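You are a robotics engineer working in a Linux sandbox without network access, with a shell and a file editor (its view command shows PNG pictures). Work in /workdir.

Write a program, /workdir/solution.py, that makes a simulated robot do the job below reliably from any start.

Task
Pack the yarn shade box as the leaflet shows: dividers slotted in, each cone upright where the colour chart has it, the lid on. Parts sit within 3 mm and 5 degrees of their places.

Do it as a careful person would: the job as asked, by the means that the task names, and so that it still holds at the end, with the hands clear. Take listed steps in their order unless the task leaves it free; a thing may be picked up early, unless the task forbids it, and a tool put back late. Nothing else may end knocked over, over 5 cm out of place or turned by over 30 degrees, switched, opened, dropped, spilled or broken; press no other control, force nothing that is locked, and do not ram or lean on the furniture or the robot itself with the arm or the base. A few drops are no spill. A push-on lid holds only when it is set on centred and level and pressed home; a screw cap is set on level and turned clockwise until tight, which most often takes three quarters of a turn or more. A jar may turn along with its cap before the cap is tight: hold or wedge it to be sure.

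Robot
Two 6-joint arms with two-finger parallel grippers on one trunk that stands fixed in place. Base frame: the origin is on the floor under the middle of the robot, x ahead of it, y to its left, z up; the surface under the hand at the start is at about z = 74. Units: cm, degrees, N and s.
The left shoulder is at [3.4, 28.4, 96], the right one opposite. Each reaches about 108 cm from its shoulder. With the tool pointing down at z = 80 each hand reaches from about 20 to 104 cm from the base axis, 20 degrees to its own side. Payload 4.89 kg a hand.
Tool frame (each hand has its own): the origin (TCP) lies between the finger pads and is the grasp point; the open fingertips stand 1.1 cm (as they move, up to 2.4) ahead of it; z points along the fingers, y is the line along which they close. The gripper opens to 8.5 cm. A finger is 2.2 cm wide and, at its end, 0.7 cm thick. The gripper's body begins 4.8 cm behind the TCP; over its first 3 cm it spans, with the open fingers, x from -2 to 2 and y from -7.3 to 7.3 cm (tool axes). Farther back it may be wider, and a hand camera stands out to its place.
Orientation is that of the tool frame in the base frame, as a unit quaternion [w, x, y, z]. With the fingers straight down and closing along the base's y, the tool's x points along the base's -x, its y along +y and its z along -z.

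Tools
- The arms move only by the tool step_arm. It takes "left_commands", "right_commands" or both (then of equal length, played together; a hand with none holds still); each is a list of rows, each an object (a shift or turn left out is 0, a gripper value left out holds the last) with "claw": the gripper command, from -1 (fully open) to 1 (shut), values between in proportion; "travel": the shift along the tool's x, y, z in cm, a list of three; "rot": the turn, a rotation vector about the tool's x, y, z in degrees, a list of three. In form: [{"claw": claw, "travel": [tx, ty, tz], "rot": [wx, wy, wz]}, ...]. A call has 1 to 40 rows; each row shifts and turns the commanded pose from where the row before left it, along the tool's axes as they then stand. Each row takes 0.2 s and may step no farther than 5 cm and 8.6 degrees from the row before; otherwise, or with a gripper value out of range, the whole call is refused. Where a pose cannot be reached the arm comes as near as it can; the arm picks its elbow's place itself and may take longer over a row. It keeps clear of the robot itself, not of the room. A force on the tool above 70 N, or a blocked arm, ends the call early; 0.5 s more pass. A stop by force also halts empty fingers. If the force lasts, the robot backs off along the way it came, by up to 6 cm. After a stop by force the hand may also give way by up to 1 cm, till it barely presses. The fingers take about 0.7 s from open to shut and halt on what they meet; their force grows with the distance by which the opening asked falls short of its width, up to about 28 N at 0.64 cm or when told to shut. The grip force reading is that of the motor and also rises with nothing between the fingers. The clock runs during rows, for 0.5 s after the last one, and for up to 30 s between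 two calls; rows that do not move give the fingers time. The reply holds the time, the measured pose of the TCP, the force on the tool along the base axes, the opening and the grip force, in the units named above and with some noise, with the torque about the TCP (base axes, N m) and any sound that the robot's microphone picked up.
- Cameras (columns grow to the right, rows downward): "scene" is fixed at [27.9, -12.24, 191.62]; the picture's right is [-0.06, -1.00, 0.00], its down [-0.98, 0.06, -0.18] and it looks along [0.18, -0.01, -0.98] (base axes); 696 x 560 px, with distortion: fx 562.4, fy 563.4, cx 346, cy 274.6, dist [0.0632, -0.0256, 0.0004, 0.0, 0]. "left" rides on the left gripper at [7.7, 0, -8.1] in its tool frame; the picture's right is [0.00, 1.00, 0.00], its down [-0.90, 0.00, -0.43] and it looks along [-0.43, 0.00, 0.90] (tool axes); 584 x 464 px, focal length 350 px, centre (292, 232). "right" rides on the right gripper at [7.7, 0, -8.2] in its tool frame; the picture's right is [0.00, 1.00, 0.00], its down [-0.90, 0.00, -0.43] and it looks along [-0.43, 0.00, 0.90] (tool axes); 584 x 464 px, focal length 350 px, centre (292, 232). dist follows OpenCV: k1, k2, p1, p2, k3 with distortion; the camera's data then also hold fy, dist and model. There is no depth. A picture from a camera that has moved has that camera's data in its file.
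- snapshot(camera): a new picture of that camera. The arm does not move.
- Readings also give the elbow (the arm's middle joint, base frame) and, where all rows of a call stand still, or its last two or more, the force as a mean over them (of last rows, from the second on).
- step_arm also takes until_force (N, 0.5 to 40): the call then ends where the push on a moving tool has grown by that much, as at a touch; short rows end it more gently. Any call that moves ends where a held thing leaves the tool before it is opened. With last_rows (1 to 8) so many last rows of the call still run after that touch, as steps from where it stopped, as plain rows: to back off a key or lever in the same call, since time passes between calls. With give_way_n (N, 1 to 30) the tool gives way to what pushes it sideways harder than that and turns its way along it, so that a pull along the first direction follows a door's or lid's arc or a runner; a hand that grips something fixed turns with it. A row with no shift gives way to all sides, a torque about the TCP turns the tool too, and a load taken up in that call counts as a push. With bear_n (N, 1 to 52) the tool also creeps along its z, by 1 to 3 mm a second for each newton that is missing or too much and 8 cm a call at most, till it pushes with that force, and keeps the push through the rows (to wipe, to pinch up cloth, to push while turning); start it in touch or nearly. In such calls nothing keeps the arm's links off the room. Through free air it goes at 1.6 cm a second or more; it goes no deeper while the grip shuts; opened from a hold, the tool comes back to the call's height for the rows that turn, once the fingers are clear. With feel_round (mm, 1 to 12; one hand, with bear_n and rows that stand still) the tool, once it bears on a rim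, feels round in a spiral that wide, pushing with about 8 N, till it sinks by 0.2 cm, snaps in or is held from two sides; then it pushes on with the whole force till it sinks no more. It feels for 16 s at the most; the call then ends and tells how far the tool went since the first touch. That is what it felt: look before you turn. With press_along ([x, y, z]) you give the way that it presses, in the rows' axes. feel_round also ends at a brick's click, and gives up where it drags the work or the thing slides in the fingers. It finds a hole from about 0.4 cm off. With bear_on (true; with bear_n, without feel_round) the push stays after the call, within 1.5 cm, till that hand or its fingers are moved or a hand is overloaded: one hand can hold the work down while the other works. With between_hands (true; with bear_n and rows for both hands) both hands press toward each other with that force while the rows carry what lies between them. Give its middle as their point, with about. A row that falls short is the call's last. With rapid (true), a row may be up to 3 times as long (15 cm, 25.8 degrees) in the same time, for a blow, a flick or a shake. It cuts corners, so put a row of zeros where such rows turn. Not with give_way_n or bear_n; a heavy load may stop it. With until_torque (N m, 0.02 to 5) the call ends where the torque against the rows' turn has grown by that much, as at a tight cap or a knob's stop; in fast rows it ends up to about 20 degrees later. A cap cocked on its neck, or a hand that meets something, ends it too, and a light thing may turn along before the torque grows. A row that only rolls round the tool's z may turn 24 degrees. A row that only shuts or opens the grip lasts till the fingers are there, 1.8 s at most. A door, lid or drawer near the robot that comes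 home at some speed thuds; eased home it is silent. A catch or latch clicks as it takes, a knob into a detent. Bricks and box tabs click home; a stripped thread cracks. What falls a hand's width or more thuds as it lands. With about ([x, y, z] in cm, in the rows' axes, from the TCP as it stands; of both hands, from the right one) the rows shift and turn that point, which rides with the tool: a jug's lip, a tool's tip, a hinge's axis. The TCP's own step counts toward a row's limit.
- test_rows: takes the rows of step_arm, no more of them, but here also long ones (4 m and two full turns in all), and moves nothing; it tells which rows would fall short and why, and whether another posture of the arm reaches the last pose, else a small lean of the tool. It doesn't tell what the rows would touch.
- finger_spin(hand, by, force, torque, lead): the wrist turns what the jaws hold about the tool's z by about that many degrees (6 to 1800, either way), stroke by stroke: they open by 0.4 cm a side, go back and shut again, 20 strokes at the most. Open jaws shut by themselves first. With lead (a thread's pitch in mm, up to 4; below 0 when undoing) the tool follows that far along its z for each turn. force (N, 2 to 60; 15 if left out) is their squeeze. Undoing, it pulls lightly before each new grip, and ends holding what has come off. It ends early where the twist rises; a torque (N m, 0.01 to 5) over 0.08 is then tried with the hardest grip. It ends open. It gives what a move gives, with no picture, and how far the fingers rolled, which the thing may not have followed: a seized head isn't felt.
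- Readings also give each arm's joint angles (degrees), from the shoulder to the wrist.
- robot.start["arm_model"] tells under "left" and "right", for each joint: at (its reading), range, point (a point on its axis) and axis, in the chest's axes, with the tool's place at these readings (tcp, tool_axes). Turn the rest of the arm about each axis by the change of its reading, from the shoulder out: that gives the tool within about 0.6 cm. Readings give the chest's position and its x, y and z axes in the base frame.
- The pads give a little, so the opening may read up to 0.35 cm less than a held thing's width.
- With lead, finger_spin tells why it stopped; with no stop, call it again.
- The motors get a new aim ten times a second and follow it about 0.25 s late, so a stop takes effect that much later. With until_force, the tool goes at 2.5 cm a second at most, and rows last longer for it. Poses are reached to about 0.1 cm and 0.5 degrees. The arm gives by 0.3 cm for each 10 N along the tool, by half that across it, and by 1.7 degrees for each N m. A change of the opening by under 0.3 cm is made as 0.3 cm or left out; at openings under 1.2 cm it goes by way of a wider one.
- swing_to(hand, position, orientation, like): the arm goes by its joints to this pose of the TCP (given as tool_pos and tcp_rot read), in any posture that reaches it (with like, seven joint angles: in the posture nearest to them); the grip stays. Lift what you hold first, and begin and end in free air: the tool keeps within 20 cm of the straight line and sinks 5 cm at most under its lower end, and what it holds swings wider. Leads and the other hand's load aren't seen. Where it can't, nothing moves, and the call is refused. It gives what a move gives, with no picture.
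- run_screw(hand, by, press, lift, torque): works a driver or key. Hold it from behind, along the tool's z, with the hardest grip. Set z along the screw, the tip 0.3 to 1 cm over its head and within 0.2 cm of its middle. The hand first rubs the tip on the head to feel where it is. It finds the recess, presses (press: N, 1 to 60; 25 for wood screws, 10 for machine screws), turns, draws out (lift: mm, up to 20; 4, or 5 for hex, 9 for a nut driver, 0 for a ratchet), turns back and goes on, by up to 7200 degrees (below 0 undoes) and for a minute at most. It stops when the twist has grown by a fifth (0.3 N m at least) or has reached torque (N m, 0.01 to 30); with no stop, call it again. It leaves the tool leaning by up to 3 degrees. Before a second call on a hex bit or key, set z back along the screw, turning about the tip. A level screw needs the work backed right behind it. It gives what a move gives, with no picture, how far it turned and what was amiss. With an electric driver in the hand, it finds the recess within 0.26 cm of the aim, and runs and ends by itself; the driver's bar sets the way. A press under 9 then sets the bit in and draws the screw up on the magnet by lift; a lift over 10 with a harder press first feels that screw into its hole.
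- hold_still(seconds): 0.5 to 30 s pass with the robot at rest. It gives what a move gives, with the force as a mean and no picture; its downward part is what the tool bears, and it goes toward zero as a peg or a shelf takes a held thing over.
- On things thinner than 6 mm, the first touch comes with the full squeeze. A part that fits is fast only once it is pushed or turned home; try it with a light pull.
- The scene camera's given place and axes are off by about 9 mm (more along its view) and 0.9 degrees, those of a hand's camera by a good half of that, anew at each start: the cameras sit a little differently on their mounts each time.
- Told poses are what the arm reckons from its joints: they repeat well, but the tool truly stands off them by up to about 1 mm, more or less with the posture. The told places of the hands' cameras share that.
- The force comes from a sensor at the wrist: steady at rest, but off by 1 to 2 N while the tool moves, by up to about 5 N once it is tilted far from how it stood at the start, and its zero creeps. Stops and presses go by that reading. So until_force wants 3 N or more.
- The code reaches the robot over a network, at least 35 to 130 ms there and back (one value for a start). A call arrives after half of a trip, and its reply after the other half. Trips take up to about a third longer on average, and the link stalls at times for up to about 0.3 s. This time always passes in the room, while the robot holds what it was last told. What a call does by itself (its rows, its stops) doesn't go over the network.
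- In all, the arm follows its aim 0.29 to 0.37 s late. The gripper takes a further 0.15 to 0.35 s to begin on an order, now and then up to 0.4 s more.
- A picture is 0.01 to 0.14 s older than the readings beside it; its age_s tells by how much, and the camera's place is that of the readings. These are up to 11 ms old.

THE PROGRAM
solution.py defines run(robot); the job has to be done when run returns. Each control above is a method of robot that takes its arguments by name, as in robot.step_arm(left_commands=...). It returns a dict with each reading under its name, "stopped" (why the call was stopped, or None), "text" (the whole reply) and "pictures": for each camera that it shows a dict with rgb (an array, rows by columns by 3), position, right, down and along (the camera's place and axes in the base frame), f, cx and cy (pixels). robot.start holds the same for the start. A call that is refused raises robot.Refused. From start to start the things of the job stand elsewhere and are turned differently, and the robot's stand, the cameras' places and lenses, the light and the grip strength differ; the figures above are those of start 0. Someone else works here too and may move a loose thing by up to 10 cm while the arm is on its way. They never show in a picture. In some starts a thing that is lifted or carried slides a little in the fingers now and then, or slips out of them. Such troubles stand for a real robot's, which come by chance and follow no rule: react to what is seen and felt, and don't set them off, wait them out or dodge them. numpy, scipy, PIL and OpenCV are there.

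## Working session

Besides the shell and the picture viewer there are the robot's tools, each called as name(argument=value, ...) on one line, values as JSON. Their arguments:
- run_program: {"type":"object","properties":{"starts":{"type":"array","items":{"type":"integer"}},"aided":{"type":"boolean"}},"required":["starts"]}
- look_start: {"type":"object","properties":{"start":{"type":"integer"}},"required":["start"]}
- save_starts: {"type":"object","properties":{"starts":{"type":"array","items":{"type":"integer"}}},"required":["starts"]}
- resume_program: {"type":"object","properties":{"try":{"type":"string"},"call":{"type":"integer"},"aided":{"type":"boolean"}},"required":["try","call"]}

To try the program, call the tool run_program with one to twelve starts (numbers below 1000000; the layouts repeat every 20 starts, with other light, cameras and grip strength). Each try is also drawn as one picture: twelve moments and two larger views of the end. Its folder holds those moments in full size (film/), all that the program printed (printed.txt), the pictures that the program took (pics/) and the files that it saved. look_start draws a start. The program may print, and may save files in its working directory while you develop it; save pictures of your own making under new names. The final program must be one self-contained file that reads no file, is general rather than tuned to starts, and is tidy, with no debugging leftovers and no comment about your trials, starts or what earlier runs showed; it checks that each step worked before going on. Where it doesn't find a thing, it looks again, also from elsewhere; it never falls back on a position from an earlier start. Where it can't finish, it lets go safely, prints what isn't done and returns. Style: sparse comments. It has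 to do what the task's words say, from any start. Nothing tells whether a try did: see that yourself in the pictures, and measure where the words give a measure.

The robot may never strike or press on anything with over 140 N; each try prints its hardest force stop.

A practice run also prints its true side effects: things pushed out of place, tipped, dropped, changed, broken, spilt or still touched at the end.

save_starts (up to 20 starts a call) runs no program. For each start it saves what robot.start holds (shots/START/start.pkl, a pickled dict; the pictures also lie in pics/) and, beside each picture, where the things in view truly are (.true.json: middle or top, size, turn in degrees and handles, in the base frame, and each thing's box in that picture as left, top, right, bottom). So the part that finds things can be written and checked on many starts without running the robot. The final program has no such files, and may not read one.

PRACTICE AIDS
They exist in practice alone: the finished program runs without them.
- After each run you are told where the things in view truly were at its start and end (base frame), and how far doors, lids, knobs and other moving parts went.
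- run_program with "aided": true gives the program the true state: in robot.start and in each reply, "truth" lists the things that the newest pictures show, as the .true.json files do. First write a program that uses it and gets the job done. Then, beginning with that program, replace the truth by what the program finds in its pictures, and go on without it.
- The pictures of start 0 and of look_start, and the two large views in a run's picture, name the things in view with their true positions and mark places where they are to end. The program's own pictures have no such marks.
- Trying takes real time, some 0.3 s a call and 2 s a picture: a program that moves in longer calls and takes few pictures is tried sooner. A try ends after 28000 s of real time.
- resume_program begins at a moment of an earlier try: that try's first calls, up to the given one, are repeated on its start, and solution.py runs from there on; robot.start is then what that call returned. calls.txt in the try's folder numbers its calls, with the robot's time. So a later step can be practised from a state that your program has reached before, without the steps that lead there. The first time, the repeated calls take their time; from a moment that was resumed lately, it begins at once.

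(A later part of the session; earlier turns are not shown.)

```bash
cd /workdir; grep -v '\.\. ' runs/010_start0/log.txt | cut -c1-260 | head -150; echo ......; tail -90 runs/010_start0/log.txt | grep -v '\.\. '| cut -c1-200
```

```text
   0.0 prepare left
   3.1   survey_box left
  23.0   => [ 0.33  0.12  0.25 -0.11  0.39  0.25] [59.26 -5.92 73.84] -112.2
  23.0 survey_cones
  36.3   => [('red cone', [60.8, 27.5]), ('orange cone', [65.1, 20.4]), ('yellow cone', [69.8, 29.9]), ('green cone', [44.0, 35.5]), ('teal cone', [36.5, 17.3]), ('blue cone', [36.5, -3.8]), ('purple cone', [39.5, 3.9]), ('pink cone', [55.8, 17.9]), ('brown co
  36.3 prepare right
  39.2   survey_box right
  60.1   => [ 0.38 -0.21  0.46 -0.3  -0.06 -0.39] [59.3  -5.91 73.97] -112.1
  60.1 survey_rest
  69.0   => [('long divider', [44.8, -34.7]), ('long divider', [47.8, -34.7]), ('short divider', [35.8, -34.5]), ('short divider', [38.8, -34.6]), ('short divider', [41.8, -34.6]), ('lid', [66.3, -37.8])]
  69.0 pack [long divider,long divider] P[0.   2.85 4.4 ][0. 0. 0.]
  69.0   in_place long divider P[0.   2.85 4.4 ][0. 0. 0.]
  69.0   in_place long divider P[0.   2.85 4.4 ][0. 0. 0.]
  69.0   take [long divider,long divider]
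  72.2     seize Plan(1.4 right long divider open 1.9 w 0.3 at [0.  0.  0.3] ang [-91.   0.   0.])
  76.6       fit refit [v19] 0.98 [ 0.   -0.05  0.  ] [ 0.  0. -0.] [ 44.86 -34.64  78.17]
  80.8       fit refit [v20] 0.92 [0.   0.01 0.  ] [ 0.  0. -0.] [ 44.86 -34.64  78.17]
  83.9   put_card right P[0.   2.85 4.4 ][0. 0. 0.]
  91.3     fit gauge [v21] 0.94 [ 0.    0.03 -0.  ] [0.  0.  0.1] 
  91.3     fit track_box [v21] 0.97 [ 0.02  0.01 -0.02] [0. 0. 0.] [59.3  -5.93 73.95]
  92.3     ease_in right P[61.97 -6.99 78.67][ 100.4 -149.3    0.1] arr
 116.9       !! right ['move', 'feel'] ['TOUCH'] [61.97 -6.92 78.66] 0.29 [-0.1, -0.7, -0.1]
 116.9       => True
 125.7     fit track_box [v22] 1.00 [-0.03 -0.06  0.  ] [0. 0. 0.] [59.25 -5.88 73.97]
 125.7     fit refit [v22] 0.94 [ 0.   -0.06  0.  ] [0.  0.  0.1] [61.95 -6.97 78.37]
 125.7     in_place long divider P[0.   2.85 4.4 ][  0.   0. 180.]
 125.7       => True [ 0.   -0.06  0.  ] true [62.0, -6.9, 76.6] tilt 0 yaw 68.0 err [-0.05 -0.07 -0.03] ([59.3, -5.9, 76.2], -112.0, array([59.25, -5.88, 73.97]), -112.0)
 125.7 pack [long divider,long divider] P[0.   2.85 4.4 ][0. 0. 0.]
 125.7   in_place long divider P[0.   2.85 4.4 ][0. 0. 0.]
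 125.7     => True [0.   0.06 0.  ] true [62.0, -6.9, 76.6] tilt 0 yaw 68.0 err [-0.05 -0.07 -0.03] ([59.3, -5.9, 76.2], -112.0, array([59.25, -5.88, 73.97]), -112.0)
 125.7 pack [long divider] P[ 0.   -2.85  4.4 ][0. 0. 0.]
 125.7   in_place long divider P[ 0.   -2.85  4.4 ][0. 0. 0.]
 125.7   take [long divider]
 128.8     seize Plan(1.2 right long divider open 1.9 w 0.3 at [0.  0.  0.3] ang [-91.   0.   0.])
 133.3       fit refit [v24] 0.98 [ 0.   -0.02  0.  ] [ 0.  0. -0.] [ 47.84 -34.68  78.17]
 137.5       fit refit [v25] 0.84 [ 0. -0.  0.] [0. 0. 0.] [ 47.84 -34.68  78.17]
 140.8   put_card right P[ 0.   -2.85  4.4 ][0. 0. 0.]
 148.1     fit gauge [v26] 0.94 [-0.    0.03 -0.  ] [ 0.  -0.   0.1] 
 148.1     fit track_box [v26] 0.99 [-0.02  0.07 -0.  ] [ 0.  0. -0.] [59.32 -5.89 73.97]
 149.8     ease_in right P[56.7  -4.84 78.71][-100.4  149.4    0. ] arr
 178.2       !! right ['move', 'feel'] ['TOUCH'] [56.54 -4.8  78.69] 0.29 [0.2, -0.5, -0.1]
 178.2       => True
 186.9     fit track_box [v27] 0.95 [-0.03 -0.13  0.02] [0.  0.  0.2] [59.21 -5.81 73.99]
 186.9     fit refit [v27] 0.93 [ 0.   -0.07  0.  ] [0. 0. 0.] [56.63 -4.78 78.37]
 186.9     in_place long divider P[ 0.   -2.85  4.4 ][  0.   0. 180.]
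 186.9       => True [ 0.   -0.07  0.  ] true [56.6, -4.7, 76.6] tilt 0 yaw 68.0 err [ 0.03 -0.08 -0.03] ([59.2, -5.8, 76.2], -112.0, array([59.21, -5.81, 73.97]), -111.9)
 186.9 pack [long divider] P[ 0.   -2.85  4.4 ][0. 0. 0.]
 186.9   in_place long divider P[ 0.   -2.85  4.4 ][0. 0. 0.]
 186.9     => True [0.   0.07 0.  ] true [56.6, -4.7, 76.6] tilt 0 yaw 68.0 err [ 0.03 -0.08 -0.03] ([59.2, -5.8, 76.2], -112.0, array([59.21, -5.81, 73.97]), -111.9)
 186.9 pack [short divider,short divider,short divider] P[-5.7  0.   4.4][ 0.  0. 90.]
 186.9   in_place short divider P[-5.7  0.   4.4][ 0.  0. 90.]
 186.9   in_place short divider P[-5.7  0.   4.4][ 0.  0. 90.]
 186.9   in_place short divider P[-5.7  0.   4.4][ 0.  0. 90.]
 186.9   take [short divider,short divider,short divider]
 190.4     seize Plan(1.4 right short divider open 1.9 w 0.3 at [ 0.7 -0.   0.3] ang [-91.   0.   0.])
 194.9       fit refit [v29] 1.00 [-0.  0.  0.] [ 0.  0. -0.] [ 35.82 -34.49  78.17]
 199.1       fit refit [v30] 0.82 [ 0.   -0.02  0.  ] [ 0.  0. -0.] [ 35.84 -34.49  78.17]
 202.1   put_card right P[-5.7  0.   4.4][ 0.  0. 90.]
 207.0     fit gauge [v31] 1.00 [-0.    0.02 -0.  ] [-0.   0.   0.1] 
 207.0     fit track_box [v31] 0.98 [-0.03  0.01 -0.05] [ 0.  0. -0.] [59.23 -5.79 73.92]
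 208.0     ease_in right P[60.69 -0.26 78.77][ -34.3 -176.6   -0. ] arr
 232.6       !! right ['move', 'feel'] ['TOUCH'] [60.7  -0.23 78.76] 0.29 [-0.5, -0.2, 1.1]
 232.6       => True
 241.5     fit track_box [v32] 1.00 [-0.02 -0.02 -0.01] [ 0.  0. -0.] [59.22 -5.76 73.96]
 241.5     fit refit [v32] 1.00 [0.   0.01 0.  ] [0.  0.  0.4] [61.35 -0.47 78.37]
 241.5     in_place short divider P[-5.7  0.   4.4][ 0.  0. 90.]
 241.5       => True [0.   0.01 0.  ] true [61.4, -0.5, 76.6] tilt 1 yaw -21.0 err [-0.05  0.03 -0.03] ([59.2, -5.8, 76.2], -112.0, array([59.22, -5.76, 73.97]), -111.9)
 241.5 pack [short divider,short divider,short divider] P[-5.7  0.   4.4][ 0.  0. 90.]
 241.5   in_place short divider P[-5.7  0.   4.4][ 0.  0. 90.]
 241.5     => True [0.   0.01 0.  ] true [61.4, -0.5, 76.6] tilt 1 yaw -21.0 err [-0.05  0.03 -0.03] ([59.2, -5.8, 76.2], -112.0, array([59.22, -5.76, 73.97]), -111.9)
 241.5 pack [short divider,short divider] P[0.  0.  4.4][ 0.  0. 90.]
 241.5   in_place short divider P[0.  0.  4.4][ 0.  0. 90.]
 241.5   in_place short divider P[0.  0.  4.4][ 0.  0. 90.]
 241.5   take [short divider,short divider]
 245.2     seize Plan(1.4 right short divider open 1.9 w 0.3 at [ 0.7 -0.   0.3] ang [-91.   0.   0.])
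 249.7       fit refit [v34] 1.00 [-0.   -0.02  0.  ] [ 0.  0. -0.] [ 38.81 -34.58  78.17]
 253.9       fit refit [v35] 0.80 [ 0.   -0.01  0.  ] [ 0.   0.  -0.1] [ 38.82 -34.58  78.17]
 257.2   put_card right P[0.  0.  4.4][ 0.  0. 90.]
 262.1     fit gauge [v36] 1.00 [-0.    0.02  0.  ] [-0.   0.   0.1] 
 262.1     fit track_box [v36] 1.00 [0.02 0.01 0.02] [0. 0. 0.] [59.22 -5.79 73.99]
 263.1     ease_in right P[58.57 -5.55 78.67][ 34.3 176.5  -0.1] arr
 287.7       !! right ['move', 'feel'] ['TOUCH'] [58.54 -5.62 78.67] 0.29 [0.0, -0.1, 0.4]
 287.7       => True
 296.5     fit track_box [v37] 1.00 [-0.01  0.01 -0.  ] [ 0.   0.  -0.1] [59.23 -5.78 73.97]
 296.5     fit refit [v37] 1.00 [ 0.   -0.05  0.  ] [0.  0.  0.1] [59.21 -5.83 78.37]
 296.5     in_place short divider P[0.  0.  4.4][ 0.  0. 90.]
 296.5       => True [ 0.   -0.05  0.  ] true [59.2, -5.8, 76.6] tilt 0 yaw -22.0 err [ 0.01 -0.03 -0.03] ([59.2, -5.8, 76.2], -112.0, array([59.23, -5.78, 73.97]), -111.9)
 296.5 pack [short divider,short divider] P[0.  0.  4.4][ 0.  0. 90.]
 296.5   in_place short divider P[0.  0.  4.4][ 0.  0. 90.]
 296.5     => True [ 0.   -0.05  0.  ] true [59.2, -5.8, 76.6] tilt 0 yaw -22.0 err [ 0.01 -0.03 -0.03] ([59.2, -5.8, 76.2], -112.0, array([59.23, -5.78, 73.97]), -111.9)
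 296.5 pack [short divider] P[5.7 0.  4.4][ 0.  0. 90.]
 296.5   in_place short divider P[5.7 0.  4.4][ 0.  0. 90.]
 296.5   take [short divider]
 300.2     seize Plan(1.2 right short divider open 1.9 w 0.3 at [ 0.7 -0.   0.3] ang [-91.   0.   0.])
 304.6       fit refit [v39] 1.00 [ 0.   -0.02  0.  ] [ 0.  0. -0.] [ 41.8  -34.59  78.17]
 308.9       fit refit [v40] 0.66 [ 0.   -0.01  0.  ] [ 0.   0.  -0.1] [ 41.8  -34.59  78.17]
 312.1   put_card right P[5.7 0.  4.4][ 0.  0. 90.]
 317.0     fit gauge [v41] 1.00 [-0.    0.02  0.  ] [0.  0.  0.1] 
 317.0     fit track_box [v41] 0.99 [ 0.03 -0.01 -0.01] [0. 0. 0.] [59.21 -5.81 73.96]
 318.0     ease_in right P[ 56.39 -10.84  78.71][ 34.3 176.5  -0.1] arr
 342.7       !! right ['move', 'feel'] ['TOUCH'] [ 56.44 -10.82  78.67] 0.29 [-0.7, 0.3, 0.9]
 342.7       => True
 351.9     fit track_box [v42] 1.00 [-0.01 -0.01  0.  ] [ 0.   0.  -0.1] [59.21 -5.8  73.97]
 351.9     fit refit [v42] 1.00 [0.   0.01 0.  ] [0.  0.  0.4] [ 57.08 -11.07  78.37]
 351.9     in_place short divider P[5.7 0.  4.4][ 0.  0. 90.]
 351.9       => True [0.   0.01 0.  ] true [57.1, -11.1, 76.6] tilt 0 yaw -22.0 err [-0.02  0.03 -0.03] ([59.2, -5.8, 76.2], -112.0, array([59.21, -5.8 , 73.97]), -112.0)
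 351.9 pack [short divider] P[5.7 0.  4.4][ 0.  0. 90.]
 351.9   in_place short divider P[5.7 0.  4.4][ 0.  0. 90.]
 351.9     => True [0.   0.01 0.  ] true [57.1, -11.1, 76.6] tilt 0 yaw -22.0 err [-0.02  0.03 -0.03] ([59.2, -5.8, 76.2], -112.0, array([59.21, -5.8 , 73.97]), -112.0)
 351.9 pack [red cone] P[-8.55  5.7   6.8 ][0. 0. 0.]
 351.9   in_place red cone P[-8.55  5.7   6.8 ][0. 0. 0.]
 351.9   take [red cone]
 356.3     seize Plan(0.0 left red cone open 4.7 w 3.0 at [0.  0.  0.3] ang [0. 0. 0.])
 359.6       fit refit [v43] 0.95 [-0.07  0.04  0.  ] [0. 0. 0.] [60.71 27.49 79.84]
 363.6       fit refit [v44] 0.93 [ 0.04 -0.01  0.  ] [0. 0. 0.] [60.75 27.48 79.84]
 366.8   put_cone left P[-8.55  5.7   6.8 ][0. 0. 0.]
 370.8     fit gauge [v45] 0.90 [ 0.11 -0.04 -0.06] [0.4 1.1 0. ] 
 370.8     fit track_box [v45] 0.99 [ 0.14 -0.25  0.37] [ 0.   0.  -0.1] [58.92 -5.84 74.22]
 377.2     !! left ['move', 'feel'] ['TOUCH'] [67.41 -0.06 80.92] 3.12 [-0.3, 0.2, 0.8]
 381.0     fit track_box [v46] 0.98 [0.01 0.01 0.38] [ 0.  0. -0.] [58.92 -5.85 74.23]
 381.0     fit refit [v46] 0.92 [0.04 0.05 0.  ] [0. 0. 0.] [67.45 -0.02 80.64]
 381.0 pack [red cone] P[-8.55  5.7   6.8 ][0. 0. 0.]
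 381.0   in_place red cone P[-8.55  5.7   6.8 ][0. 0. 0.]
 381.0     => True [-0.06  0.02  0.  ] true [67.5, 0.0, 77.8] tilt 0 yaw 21.0 err [-0.04 -0.02 -0.16] ([59.2, -5.8, 76.2], -112.0, array([58.92, -5.85, 73.84]), -112.1)
 381.0 pack [orange cone] P[-2.85  5.7   6.8 ][0. 0. 0.]
 381.0   in_place orange cone P[-2.85  5.7   6.8 ][0. 0. 0.]
 381.0   take [orange cone]
 381.0     seize Plan(0.1 left orange cone open 4.7 w 3.0 at [0.  0.  0.3] ang [-15.   0.   0.])
 383.6       fit refit [v47] 0.94 [-0.07  0.09  0.  ] [0. 0. 0.] [65.03 20.52 79.84]
 387.7       fit refit [v48] 0.93 [-0.   -0.02  0.  ] [0. 0. 0.] [65.03 20.5  79.84]
 390.9   put_cone left P[-2.85  5.7   6.8 ][0. 0. 0.]
 394.7     fit gauge [v49] 0.90 [ 0.06 -0.04 -0.05] [0.1 1.1 0. ] 
 394.7     fit track_box [v49] 0.98 [-0.14  0.2   0.01] [0. 0. 0.] [59.16 -5.8  73.86]
 404.1     !! left ['move', 'feel'] ['TOUCH'] [65.57 -5.24 80.88] 3.12 [0.0, 0.1, 1.3]
 407.9     fit track_box [v50] 0.98 [-0.02 -0.02  0.02] [ 0.  0. -0.] [59.15 -5.77 73.86]
 407.9     fit refit [v50] 0.83 [-0.03 -0.02  0.  ] [0. 0. 0.] [65.47 -5.29 80.64]
 407.9 pack [orange cone] P[-2.85  5.7   6.8 ][0. 0. 0.]
 407.9   in_place orange cone P[-2.85  5.7   6.8 ][0. 0. 0.]
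 407.9     => True [ 0.03 -0.03  0.  ] true [65.5, -5.3, 77.8] tilt 0 yaw 102.0 err [-0.03  0.01 -0.16] ([59.2, -5.8, 76.2], -112.0, array([59.15, -5.77, 73.84]), -112.1)
 407.9 pack [yellow cone] P[2.85 5.7  6.8 ][0. 0. 0.]
 407.9   in_place yellow cone P[2.85 5.7  6.8 ][0. 0. 0.]
 407.9   take [yellow cone]
 407.9     seize Plan(0.0 left yellow cone open 4.7 w 3.0 at [0.  0.  0.3] ang [0. 0. 0.])
 411.1       fit refit [v51] 0.91 [-0.14  0.04  0.  ] [0. 0. 0.] [69.67 29.9  79.84]
 415.1       fit refit [v52] 0.77 [-0.04 -0.    0.  ] [0. 0. 0.] [69.63 29.9  79.84]
 418.2   put_cone left P[2.85 5.7  6.8 ][0. 0. 0.]
 422.8     fit gauge [v53] 0.88 [ 0.05 -0.04 -0.05] [0.2 1.2 0. ] 
 422.8     fit track_box [v53] 0.99 [0.05 0.02 0.01] [0. 0. 0.] [59.15 -5.83 73.85]
 430.8     !! left ['move', 'feel'] ['TOUCH'] [ 63.34 -10.61  80.91] 3.12 [0.3, 0.3, 0.7]
 434.5     fit track_box [v54] 0.99 [-0.06  0.    0.  ] [ 0.  0. -0.] [59.17 -5.77 73.85]
......
1006.8         fit identify [v112,v113,v114,v115] 0.12 [-0.23  0.03  0.17] [-2.4 -2.   0.6] [63.23 -3.36 77.66]
1006.8         fit identify [v112,v113,v114,v115] 0.19 [-0.35  0.01  0.13] [-1.6 -6.9  9.9] [62.36 -9.72 79.56]
1006.8         fit identify [v112,v113,v114,v115] 0.36 [-0.1  -0.37 -0.17] [ 28.1   0.5 -27.2] [61.95 -9.79 80.5 ]
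1006.8         fit identify [v112,v113,v114,v115] 0.00 [0. 0. 0.] [0. 0. 0.] [ 46.41 -13.55  74.23]
1006.8         => brown cone False (array([57.28,  4.25, 77.77]), 'up', array([0., 0., 1.]), 'yaw -52') true [57.5, 4.2, 77.8] tilt 0 yaw -127.0 err [-0.22  0.05 -0.03]
1006.8       identify [v112,v113,v114,v115] grey cone [59.1 -5.6 77. ]
1006.8         fit identify [v112,v113,v114,v115] 0.27 [-0.    0.09 -0.08] [-0.6  3.   4.3] [55.23 -1.04 80.69]
1006.8         search [-3.1, -4.0, -4.3, -4.4, -4.6, -4.6, -4.6, -4.8]
1006.8         fit identify [v112,v113,v114,v115] 0.19 [-0.47 -0.5   0.65] [-0.3 -7.5  4. ] [62.37 -6.04 76.34]
1006.8         fit identify [v112,v113,v114,v115] 0.49 [-0.04  0.05  0.09] [ 1.3  2.8 -0.8] [65.08 -3.44 82.76]
1006.8         fit identify [v112,v113,v114,v115] 0.44 [-0.06  0.07 -0.23] [  4.2 -25.5 -11.9] [65.73 -5.08 81.21]
1006.8         fit identify [v112,v113,v114,v115] 0.33 [-0.02  0.13  0.46] [-7.   4.5  1.4] [59.25 -5.78 84.3 ]
1006.8         fit identify [v112,v113,v114,v115] 0.32 [-0.27  0.11 -0.01] [-0.9 -4.  -1.4] [59.32 -5.97 84.27]
1006.8         fit identify [v112,v113,v114,v115] 0.46 [-0.    0.03 -0.06] [ 2.2 -2.5  1.3] [63.59 -9.23 81.73]
1006.8         fit identify [v112,v113,v114,v115] 0.32 [ 0.25 -0.    0.15] [ 1.7  3.3 -5.2] [67.22 -6.06 80.17]
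1006.8         fit identify [v112,v113,v114,v115] 0.42 [-0.18 -0.05 -0.41] [ 4.6 -3.4 -0.5] [55.96  0.09 82.84]
1006.8         search [-3.1, -3.7, -4.0, -4.3, -4.4, -4.6]
1006.8         fit identify [v112,v113,v114,v115] 0.16 [-0.43 -0.3   0.19] [-1.7 -6.3  6.3] [61.83 -5.87 76.67]
1006.8         fit identify [v112,v113,v114,v115] 0.40 [-0.65 -1.12  0.32] [11.4 -5.  -7.8] [63.97 -6.79 78.13]
1006.8         fit identify [v112,v113,v114,v115] 0.43 [0.01 0.08 0.31] [ -6.3   3.7 -15.1] [64.85 -3.48 82.99]
1006.8         fit identify [v112,v113,v114,v115] 0.47 [ 0.04 -0.01 -0.23] [ 25.9   3.4 -14.8] [65.73 -5.12 81.19]
1006.8         fit identify [v112,v113,v114,v115] 0.39 [ 0.07 -0.15  0.48] [14.6 -0.5 10.6] [59.28 -5.9  84.26]
1006.8         fit identify [v112,v113,v114,v115] 0.33 [0.14 0.25 0.01] [-3.9  2.5 -1.5] [59.32 -5.96 84.28]
1006.8         search [-3.1, -4.0, -4.3, -4.6, -4.6, -4.6, -4.7]
1006.8         fit identify [v112,v113,v114,v115] 0.15 [-0.27 -0.11  1.14] [-6.7 -1.6 -0.9] [62.3  -6.17 75.89]
1006.8         fit identify [v112,v113,v114,v115] 0.50 [-0.04 -0.01 -0.  ] [ 4.2 -1.9 -0.2] [65.12 -3.42 82.68]
1006.8         fit identify [v112,v113,v114,v115] 0.42 [ 0.04 -0.01 -0.44] [ -9.4 -20.8  -6.2] [65.89 -5.11 81.05]
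1006.8         fit identify [v112,v113,v114,v115] 0.30 [ 0.16 -0.27  0.06] [ 5.   1.3 -1.4] [59.33 -5.97 84.25]
1006.8         fit identify [v112,v113,v114,v115] 0.31 [-0.12 -0.21  0.  ] [ 6.1 -0.9 -1.6] [59.31 -5.96 84.28]
1006.8         fit identify [v112,v113,v114,v115] 0.52 [ 0.15  0.16 -0.11] [-22.4  13.4 -12.6] [63.51 -9.48 81.69]
1006.8         fit identify [v112,v113,v114,v115] 0.30 [-0.05 -0.17 -0.2 ] [ 0.5 -1.9 -3.5] [67.26 -6.39 79.52]
1006.8         => grey cone False (array([55.16, -1.1 , 77.77]), 'up', array([0., 0., 1.]), 'yaw -52') true [55.4, -1.2, 77.8] tilt 0 yaw 79.0 err [-0.24  0.1  -0.03]
1006.8       identify [v112,v113,v114,v115] black cone [59.1 -5.6 77. ]
1006.8         fit identify [v112,v113,v114,v115] 0.25 [ 0.04  0.07 -0.04] [-4.2  0.3 -5.6] [52.96 -6.33 80.73]
1006.8         search [-3.4, -4.9, -5.1, -5.1, -5.6, -5.6, -5.7]
1006.8         fit identify [v112,v113,v114,v115] 0.18 [0.42 0.16 0.56] [3.  0.5 4.1] [62.3  -5.93 76.46]
1006.8         fit identify [v112,v113,v114,v115] 0.26 [ 0.21 -0.37  1.16] [ 2.3 -8.1 -1.7] [59.4  -5.49 84.49]
1006.8         fit identify [v112,v113,v114,v115] 0.03 [-0.24 -0.   -0.34] [-4.5  2.7  0.4] [ 61.78 -18.3   79.64]
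1006.8         fit identify [v112,v113,v114,v115] 0.00 [0. 0. 0.] [0. 0. 0.] [ 61.7  -17.98  79.81]
1006.8         fit identify [v112,v113,v114,v115] 0.00 [0. 0. 0.] [0. 0. 0.] [ 48.24 -13.91  79.97]
1006.8         fit identify [v112,v113,v114,v115] 0.09 [-0.09  0.09  0.01] [-2.4  1.8  0.2] [ 64.49 -20.25  74.31]
1006.8         fit identify [v112,v113,v114,v115] 0.00 [0. 0. 0.] [0. 0. 0.] [ 47.14 -11.28  79.65]
1006.8         search [-5.1, -5.6, -5.6, -5.7, -5.7, -5.9, -6.0]
1006.8         fit identify [v112,v113,v114,v115] 0.04 [-0.82 -1.16 -0.02] [ 11.5 -16.7   0.8] [ 60.81 -19.21  79.72]
1006.8         fit identify [v112,v113,v114,v115] 0.17 [-0.26  0.05  0.09] [ 0.7 17.4  1. ] [ 47.61 -11.71  79.87]
1006.8         fit identify [v112,v113,v114,v115] 0.00 [0. 0. 0.] [0. 0. 0.] [ 48.17 -13.75  80.01]
1006.8         fit identify [v112,v113,v114,v115] 0.15 [ 0.61  0.97 -0.24] [-12.8   7.1   0.5] [ 65.17 -20.32  75.23]
1006.8         fit identify [v112,v113,v114,v115] 0.20 [ 0.2  -0.69  0.57] [16.3 -2.6 -0.9] [ 64.03 -20.01  73.46]
1006.8         fit identify [v112,v113,v114,v115] 0.00 [0. 0. 0.] [0. 0. 0.] [ 46.33 -13.46  74.23]
1006.8         fit identify [v112,v113,v114,v115] 0.00 [0. 0. 0.] [0. 0. 0.] [ 46.76 -13.83  74.25]
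1006.8         search [-5.1, -5.6, -5.6, -5.6, -5.7, -5.9]
1006.8         fit identify [v112,v113,v114,v115] 0.00 [0. 0. 0.] [0. 0. 0.] [ 61.52 -17.95  79.81]
1006.8         fit identify [v112,v113,v114,v115] 0.00 [0. 0. 0.] [0. 0. 0.] [ 47.19 -11.57  79.78]
1006.8         fit identify [v112,v113,v114,v115] 0.00 [0. 0. 0.] [0. 0. 0.] [ 48.36 -14.22  79.93]
1006.8         fit identify [v112,v113,v114,v115] 0.05 [ 0.47 -0.64 -0.  ] [13.9  8.7 -0.1] [ 64.97 -20.39  74.83]
1006.8         fit identify [v112,v113,v114,v115] 0.00 [0. 0. 0.] [0. 0. 0.] [ 64.7  -20.45  74.38]
1006.8         fit identify [v112,v113,v114,v115] 0.00 [0. 0. 0.] [0. 0. 0.] [ 46.54 -13.64  74.21]
1006.8         => black cone False (array([52.9 , -6.37, 77.77]), 'up', array([0., 0., 1.]), 'yaw -37') true [55.4, -1.2, 77.8] tilt 0 yaw 79.0 err [-2.5  -5.17 -0.03]
1006.8       identify [v112,v113,v114,v115] white cone [59.1 -5.6 77. ]
1006.8         fit identify [v112,v113,v114,v115] 0.04 [-2.09 -1.13 -0.78] [ 19.7 -29.2  -2.8] [ 49.94 -13.72  79.98]
1006.8         search [-0.7, -0.8, -2.0, -3.2, -3.3, -3.8, -4.4]
1006.8         fit identify [v112,v113,v114,v115] 0.28 [0.22 0.01 0.07] [-1.5 -0.2 -7.1] [ 72.22 -11.13  88.58]
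1006.8         fit identify [v112,v113,v114,v115] 0.22 [-0.21 -0.39 -0.44] [-0.  -3.4 -6.6] [ 72.03 -11.93  88.8 ]
1006.8         fit identify [v112,v113,v114,v115] 0.20 [-0.27  0.1   0.06] [ 0.1  0.5 -0.9] [ 71.42 -12.04  85.23]
1006.8         fit identify [v112,v113,v114,v115] 0.19 [-0.04 -0.08  0.26] [-1.1  0.5 -0.3] [ 71.43 -12.54  84.89]
1006.8         fit identify [v112,v113,v114,v115] 0.28 [ 2.02  1.96 -1.22] [-25.6  20.8   3.2] [62.94 -8.45 78.57]
1006.8         fit identify [v112,v113,v114,v115] 0.19 [-0.19 -0.11 -0.08] [ 5.7 -2.8 -2.1] [ 70.6  -14.83  85.34]
1006.8         fit identify [v112,v113,v114,v115] 0.43 [ 0.05 -0.11 -0.43] [ 8.2 -2.3 -5.3] [64.82 -3.28 82.76]
1006.8         search [-0.0, -0.2, -0.6, -0.7, -0.7, -0.8, -0.8, -0.9]
1006.8         fit identify [v112,v113,v114,v115] 0.26 [ 0.45 -0.    0.23] [ 1.7  6.5 -4.6] [ 71.57 -12.52  91.27]
1006.8         fit identify [v112,v113,v114,v115] 0.26 [0.29 0.32 0.23] [ 0.3 -2.6 -6.2] [ 70.09 -15.23  92.14]
1006.8         fit identify [v112,v113,v114,v115] 0.23 [0.04 0.36 0.1 ] [-4.4 -0.6  3. ] [ 72.2  -11.17  88.96]
1006.8         fit identify [v112,v113,v114,v115] 0.32 [-0.46 -0.49  0.13] [ 8.  -5.5 -2.4] [ 73.49 -11.54  90.52]
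1006.8         fit identify [v112,v113,v114,v115] 0.24 [-0.4   0.04 -0.22] [-3.4 -3.4  1.5] [ 71.99 -12.7   86.26]
1006.8         fit identify [v112,v113,v114,v115] 0.33 [ 0.19  0.04 -0.43] [-0.8 -0.   4.6] [72.51 -9.85 90.31]
1006.8         fit identify [v112,v113,v114,v115] 0.29 [ 0.29  0.25 -0.13] [-1.2 -1.1  1.3] [ 72.04 -12.19  86.24]
1006.8         fit identify [v112,v113,v114,v115] 0.18 [-0.4  -0.03 -0.19] [ -0.9  -4.6 -10.2] [ 70.2  -14.66  86.75]
1006.8         search [-0.0, -0.1, -0.6, -0.8, -3.2, -3.3]
1006.8         fit identify [v112,v113,v114,v115] 0.23 [0.1  0.13 0.04] [-1.7  3.   2.9] [ 71.86 -12.7   91.35]
1006.8         fit identify [v112,v113,v114,v115] 0.20 [ 0.14 -0.05  0.29] [ 1.   1.1 -2.5] [ 71.52 -13.35  92.11]
1006.8         fit identify [v112,v113,v114,v115] 0.31 [ 0.02  0.09 -0.18] [-1.6 -0.1  1.4] [ 70.5  -16.63  89.25]
1006.8         fit identify [v112,v113,v114,v115] 0.21 [ 0.49  0.34 -0.05] [  0.5   4.2 -16.4] [ 70.55 -15.72  86.16]
1006.8         fit identify [v112,v113,v114,v115] 0.24 [-0.04 -0.07 -0.35] [2.1 2.6 1.7] [ 71.75 -12.91  84.69]
1006.8         fit identify [v112,v113,v114,v115] 0.18 [ 0.12  0.9  -0.49] [-12.5  -1.   -4.3] [61.03 -7.22 77.15]
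1006.8         => white cone False (array([ 50.9 , -11.54,  77.77]), 'up', array([0., 0., 1.]), 'yaw 38') true [56.5, -13.8, 77.8] tilt 0 yaw -3.0 err [-5.6   2.26 -0.03]
1006.8   in_place lid P[0.  0.  0.8][0. 0. 0.] 1.5
1006.8     => True [-0.21  0.33  0.01] None ([59.6, -5.8, 76.2], -112.0, array([59.33, -5.8 , 73.97]), -112.0)
1006.8   => True
1006.8 withdraw
Not in place: red cone, orange cone, yellow cone, green cone, teal cone, blue cone, purple cone, pink cone, brown cone, grey cone, black cone, white cone
```

View /workdir/runs/010_start0/film.png

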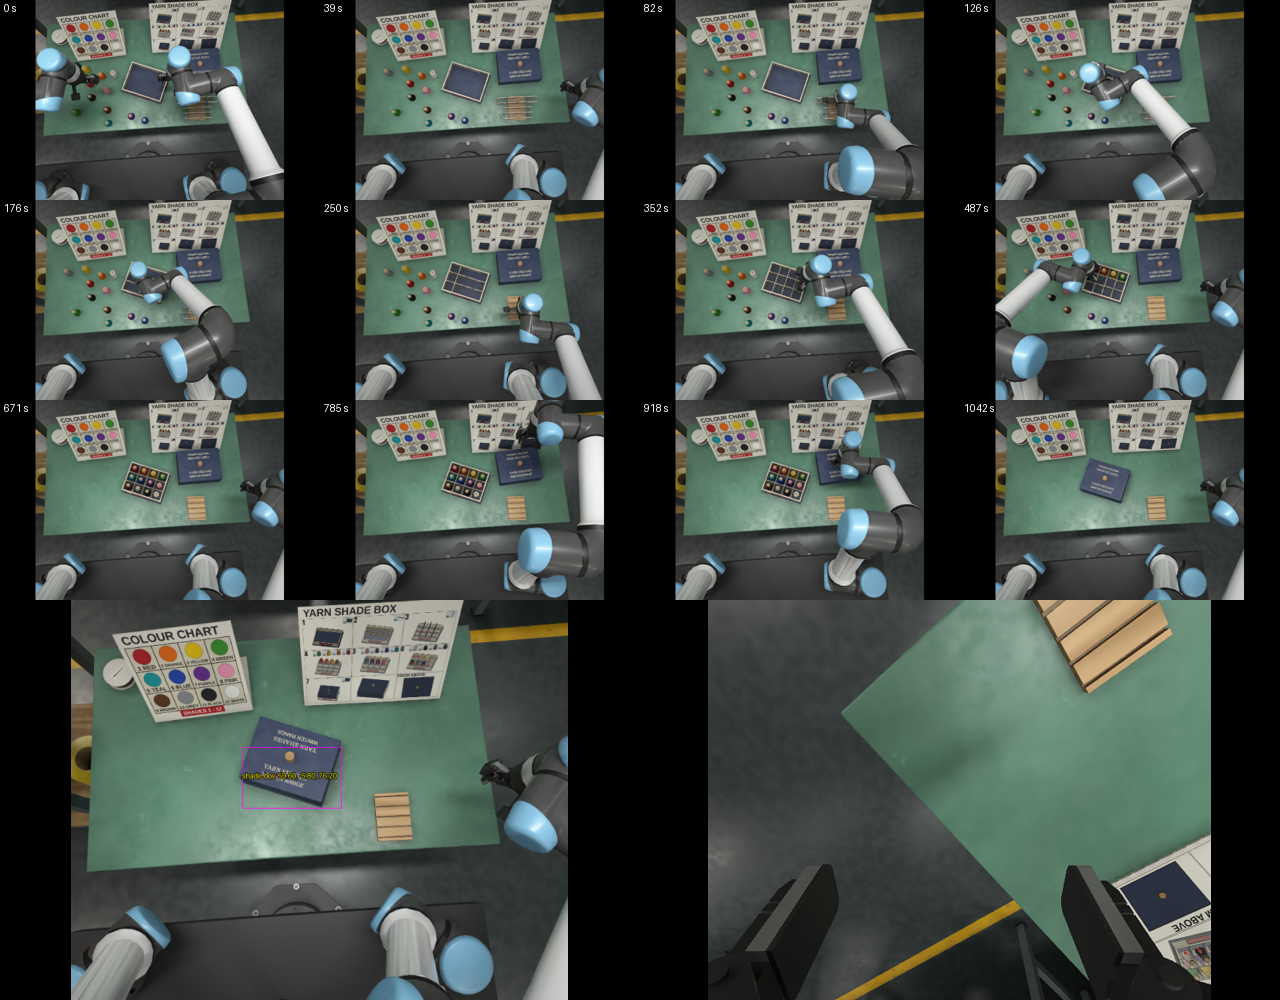

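```bash
cd /workdir; for s in 0 1; do echo == $s; sed -n '/ close$/,$p' runs/010_start$s/log.txt | grep -v 'fit identify\|\.\. \|search' | grep -v 'cone' | awk '!(/fit refit/ && /,v/)' | cut -c1-190 | head -48; done
```

```text
== 0
 665.5 close
 665.5   in_place lid P[0.  0.  0.8][0. 0. 0.] 1.5
 665.5   audit
 682.5     fit track_box [v91,v92,v93] 1.00 [-0.04  0.    0.01] [0.  0.  0.2] [59.21 -5.8  73.97]
 682.5       => True [ 0.07 -0.2   0.  ] true [67.5, 0.0, 77.8] tilt 0 yaw 21.0 err [-0.02  0.02 -0.03] ([59.2, -5.8, 76.2], -112.0, array([59.21, -5.8 , 73.97]), -111.9)
 682.5       => True [ 0.   -0.04  0.  ] true [65.5, -5.3, 77.8] tilt 0 yaw 102.0 err [ 0.02  0.03 -0.03] ([59.2, -5.8, 76.2], -112.0, array([59.21, -5.8 , 73.97]), -111.9)
 682.5       => True [0.09 0.06 0.  ] true [63.5, -10.7, 77.8] tilt 0 yaw 89.0 err [-0.04  0.02 -0.03] ([59.2, -5.8, 76.2], -112.0, array([59.21, -5.8 , 73.97]), -111.9)
 682.5       => True [ 0.1  -0.08  0.  ] true [61.2, -15.9, 77.8] tilt 0 yaw 38.0 err [ 0.   -0.02 -0.03] ([59.2, -5.8, 76.2], -112.0, array([59.21, -5.8 , 73.97]), -111.9)
 682.5       => True [0.04 0.02 0.  ] true [62.4, 2.1, 77.8] tilt 0 yaw 166.0 err [ 0.01 -0.01 -0.03] ([59.2, -5.8, 76.2], -112.0, array([59.21, -5.8 , 73.97]), -111.9)
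 682.5       => True [0.01 0.04 0.  ] true [60.3, -3.2, 77.8] tilt 0 yaw 105.0 err [ 0.01  0.03 -0.03] ([59.2, -5.8, 76.2], -112.0, array([59.21, -5.8 , 73.97]), -111.9)
 682.5       => True [0.03 0.01 0.  ] true [58.1, -8.5, 77.8] tilt 0 yaw -174.0 err [ 0.04  0.02 -0.03] ([59.2, -5.8, 76.2], -112.0, array([59.21, -5.8 , 73.97]), -111.9)
 682.5       => True [-0.01  0.06  0.  ] true [56.1, -13.7, 77.8] tilt 0 yaw -3.0 err [-0.02 -0.04 -0.03] ([59.2, -5.8, 76.2], -112.0, array([59.21, -5.8 , 73.97]), -111.9)
 682.5       => True [-0.03  0.05  0.  ] true [57.2, 4.3, 77.8] tilt 0 yaw -127.0 err [-0.03 -0.03 -0.03] ([59.2, -5.8, 76.2], -112.0, array([59.21, -5.8 , 73.97]), -111.9)
 682.5       => True [0.03 0.09 0.  ] true [55.1, -1.1, 77.8] tilt 0 yaw 79.0 err [-0.04  0.01 -0.03] ([59.2, -5.8, 76.2], -112.0, array([59.21, -5.8 , 73.97]), -111.9)
 682.5       => True [ 0.06 -0.03  0.  ] true [58.1, -8.5, 77.8] tilt 0 yaw -174.0 err [-5.29  2.14 -0.03] ([59.2, -5.8, 76.2], -112.0, array([59.21, -5.8 , 73.97]), -111.9)
 682.5       => True [-0.08  0.05  0.  ] true [56.1, -13.7, 77.8] tilt 0 yaw -3.0 err [-5.28  2.15 -0.03] ([59.2, -5.8, 76.2], -112.0, array([59.21, -5.8 , 73.97]), -111.9)
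 682.5     => True
 682.5   take [lid]
 682.5     seize Plan(0.1 right lid open 4.2 w 2.6 at [0.  0.  9.4] ang [1. 0. 0.])
 685.9       fit refit [v94] 0.99 [ 0.01 -0.02  0.  ] [ 0.   0.  -0.1] [ 66.36 -37.76  73.97]
 689.9       fit refit [v95] 0.98 [ 0.02 -0.08  0.  ] [ 0.   0.  -0.1] [ 66.44 -37.74  73.97]
 693.6   put_lid right
 702.1     fit gauge [v96] 0.91 [-0.14 -0.29  0.29] [-3.8  1.  -5.7] 
 702.1     ease_in right P[59.48 -5.93 83.93][ -24.9 -174.5   -2.7] [[0.1 0.1 0. ],[-0.1  0.1  0. ],[-0.1  0.1  0. ],[-0.1 -0.1  0. ]]
 764.0       => False
Trying again: the lid does not go on
 764.0 withdraw
 764.0   set_down right
 764.0     free_spot right
 764.0       => P[ 66.64 -37.8   83.13][  10.2 -175.7   -1.5]
 773.2     lower right
 779.0       !! right ['move', 'feel'] ['TOUCH'] [ 66.61 -37.79  83.28] 2.55 [-0.2, -0.5, -1.1]
 782.8 close
 782.8   hunt lid
 785.1   in_place lid P[0.  0.  0.8][0. 0. 0.] 1.5
 785.1   audit
 796.1     fit track_box [v98,v99,v100] 1.00 [-0.03  0.06  0.01] [0. 0. 0.] [59.28 -5.79 73.98]
 796.1       => True [ 0.08 -0.21  0.  ] true [67.5, 0.0, 77.8] tilt 0 yaw 21.0 err [ 0.03  0.02 -0.03] ([59.3, -5.8, 76.2], -112.0, array([59.28, -5.79, 73.97]), -111.9)
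 796.1       => True [ 0.01 -0.05  0.  ] true [65.6, -5.3, 77.8] tilt 0 yaw 102.0 err [-0.02  0.04 -0.03] ([59.3, -5.8, 76.2], -112.0, array([59.28, -5.79, 73.97]), -111.9)
 796.1       => True [0.1  0.05 0.  ] true [63.5, -10.7, 77.8] tilt 0 yaw 89.0 err [ 0.02  0.03 -0.03] ([59.3, -5.8, 76.2], -112.0, array([59.28, -5.79, 73.97]), -111.9)
 796.1       => True [ 0.09 -0.1   0.  ] true [61.3, -15.9, 77.8] tilt 0 yaw 38.0 err [-0.04 -0.   -0.03] ([59.3, -5.8, 76.2], -112.0, array([59.28, -5.79, 73.97]), -111.9)
 796.1       => True [0.05 0.01 0.  ] true [62.5, 2.1, 77.8] tilt 0 yaw 166.0 err [-0.04 -0.01 -0.03] ([59.3, -5.8, 76.2], -112.0, array([59.28, -5.79, 73.97]), -111.9)
 796.1       => True [0.01 0.02 0.  ] true [60.4, -3.2, 77.8] tilt 0 yaw 105.0 err [-0.04  0.03 -0.03] ([59.3, -5.8, 76.2], -112.0, array([59.28, -5.79, 73.97]), -111.9)
 796.1       => True [ 0.03 -0.01  0.  ] true [58.2, -8.5, 77.8] tilt 0 yaw -174.0 err [ 0.    0.04 -0.03] ([59.3, -5.8, 76.2], -112.0, array([59.28, -5.79, 73.97]), -111.9)
 796.1       => True [-0.01  0.05  0.  ] true [56.1, -13.7, 77.8] tilt 0 yaw -3.0 err [ 0.04 -0.03 -0.03] ([59.3, -5.8, 76.2], -112.0, array([59.28, -5.79, 73.97]), -111.9)
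 796.1       => True [-0.01  0.04  0.  ] true [57.2, 4.3, 77.8] tilt 0 yaw -127.0 err [ 0.02 -0.04 -0.03] ([59.3, -5.8, 76.2], -112.0, array([59.28, -5.79, 73.97]), -111.9)
 796.1       => True [0.04 0.08 0.  ] true [55.1, -1.1, 77.8] tilt 0 yaw 79.0 err [ 0.02  0.01 -0.03] ([59.3, -5.8, 76.2], -112.0, array([59.28, -5.79, 73.97]), -111.9)
 796.1       => True [ 0.07 -0.04  0.  ] true [55.1, -1.1, 77.8] tilt 0 yaw 79.0 err [-2.23 -5.26 -0.03] ([59.3, -5.8, 76.2], -112.0, array([59.28, -5.79, 73.97]), -111.9)
== 1
 895.6 close
 895.6   in_place lid P[0.  0.  0.8][0. 0. 0.] 1.5
 895.6   audit
 913.2     fit track_box [v110,v111,v112] 1.00 [ 0.02  0.05 -0.03] [0. 0. 0.] [68.21  5.69 73.93]
 913.2       => True [0.03 0.02 0.  ] true [73.4, 14.5, 77.8] tilt 0 yaw -136.0 err [ 0.03  0.03 -0.04] ([68.2, 5.7, 76.2], -87.0, array([68.21,  5.69, 73.96]), -86.7)
 913.2       => True [ 0.02 -0.    0.  ] true [73.7, 8.8, 77.8] tilt 0 yaw -135.0 err [ 0.04  0.05 -0.04] ([68.2, 5.7, 76.2], -87.0, array([68.21,  5.69, 73.96]), -86.7)
 913.2       => True [0.04 0.02 0.  ] true [74.0, 3.1, 77.8] tilt 0 yaw -95.0 err [ 0.09  0.03 -0.04] ([68.2, 5.7, 76.2], -87.0, array([68.21,  5.69, 73.96]), -86.7)
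 913.2       => True [0.03 0.02 0.  ] true [74.4, -2.6, 77.8] tilt 0 yaw -32.0 err [ 0.02  0.06 -0.04] ([68.2, 5.7, 76.2], -87.0, array([68.21,  5.69, 73.96]), -86.7)
 913.2       => True [-0.02  0.01  0.  ] true [67.7, 14.2, 77.8] tilt 0 yaw -92.0 err [ 0.03  0.04 -0.04] ([68.2, 5.7, 76.2], -87.0, array([68.21,  5.69, 73.96]), -86.7)
 913.2       => True [ 0.06 -0.    0.  ] true [68.0, 8.4, 77.8] tilt 0 yaw -110.0 err [ 0.05  0.07 -0.04] ([68.2, 5.7, 76.2], -87.0, array([68.21,  5.69, 73.96]), -86.7)
 913.2       => True [0.03 0.01 0.  ] true [68.4, 2.8, 77.8] tilt 0 yaw 47.0 err [-0.01  0.02 -0.04] ([68.2, 5.7, 76.2], -87.0, array([68.21,  5.69, 73.96]), -86.7)
 913.2       => True [-0.06  0.05  0.  ] true [68.7, -2.8, 77.8] tilt 0 yaw 36.0 err [ 0.05  0.02 -0.04] ([68.2, 5.7, 76.2], -87.0, array([68.21,  5.69, 73.96]), -86.7)
 913.2       => True [0.01 0.05 0.  ] true [62.0, 13.9, 77.8] tilt 0 yaw 85.0 err [ 0.08 -0.01 -0.04] ([68.2, 5.7, 76.2], -87.0, array([68.21,  5.69, 73.96]), -86.7)
 913.2       => True [0.1 0.1 0. ] true [62.4, 8.1, 77.8] tilt 0 yaw -165.0 err [ 0.06  0.01 -0.04] ([68.2, 5.7, 76.2], -87.0, array([68.21,  5.69, 73.96]), -86.7)
 913.2       => True [-0.04 -0.01  0.  ] true [62.4, 8.1, 77.8] tilt 0 yaw -165.0 err [ 0.28 -5.54 -0.04] ([68.2, 5.7, 76.2], -87.0, array([68.21,  5.69, 73.96]), -86.7)
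 913.2       => True [0. 0. 0.] true [68.7, -2.8, 77.8] tilt 0 yaw 36.0 err [-5.68 -0.38 -0.04] ([68.2, 5.7, 76.2], -87.0, array([68.21,  5.69, 73.96]), -86.7)
 913.2     => True
 913.2   take [lid]
 913.2     seize Plan(0.1 right lid open 4.2 w 2.6 at [0.  0.  9.4] ang [21.  0.  0.])
 916.7       fit refit [v113] 1.00 [0.03 0.04 0.  ] [0. 0. 0.] [ 80.28 -24.41  73.96]
 920.7       fit refit [v114] 0.87 [-0.01 -0.03  0.  ] [ 0.  0. -0.] [ 80.31 -24.41  73.96]
 923.6   put_lid right
 932.0     fit gauge [v115] 0.90 [ 0.03 -0.01 -0.  ] [ 0.1 -0.1  0. ] 
 932.0     ease_in right P[68.2   5.69 84.17][ -5.2 179.8   0. ] [[-0.   0.1  0. ],[-0.1  0.1  0. ],[-0.1 -0.   0. ],[-0.1 -0.1  0. ]]
 956.8       !! right ['move', 'feel'] ['TOUCH'] [68.31  5.66 84.19] 2.55 [0.6, 0.4, -0.5]
 956.8       => True
 960.5   => False
 960.5 close
 960.5   hunt lid
 963.0     examine right [68.3  5.7 77. ] lid
 976.5       fit track_box [v117,v118,v119,v120] 0.11 [ 0.09  0.53 -0.34] [0.  0.  0.2] [68.74  5.63 73.62]
 976.5       identify [v117,v118,v119,v120] lid [68.3  5.7 77. ]
 976.5         => lid True (array([68.29,  5.68, 79.23]), 'up', array([0., 0., 1.]), 'yaw 94') None
 976.5   in_place lid P[0.  0.  0.8][0. 0. 0.] 1.5
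 976.5     => True [ 0.01  0.09 -0.01] None ([68.2, 5.7, 76.2], -87.0, array([68.21,  5.69, 73.96]), -86.7)
 976.5   => True
 976.5 withdraw
```

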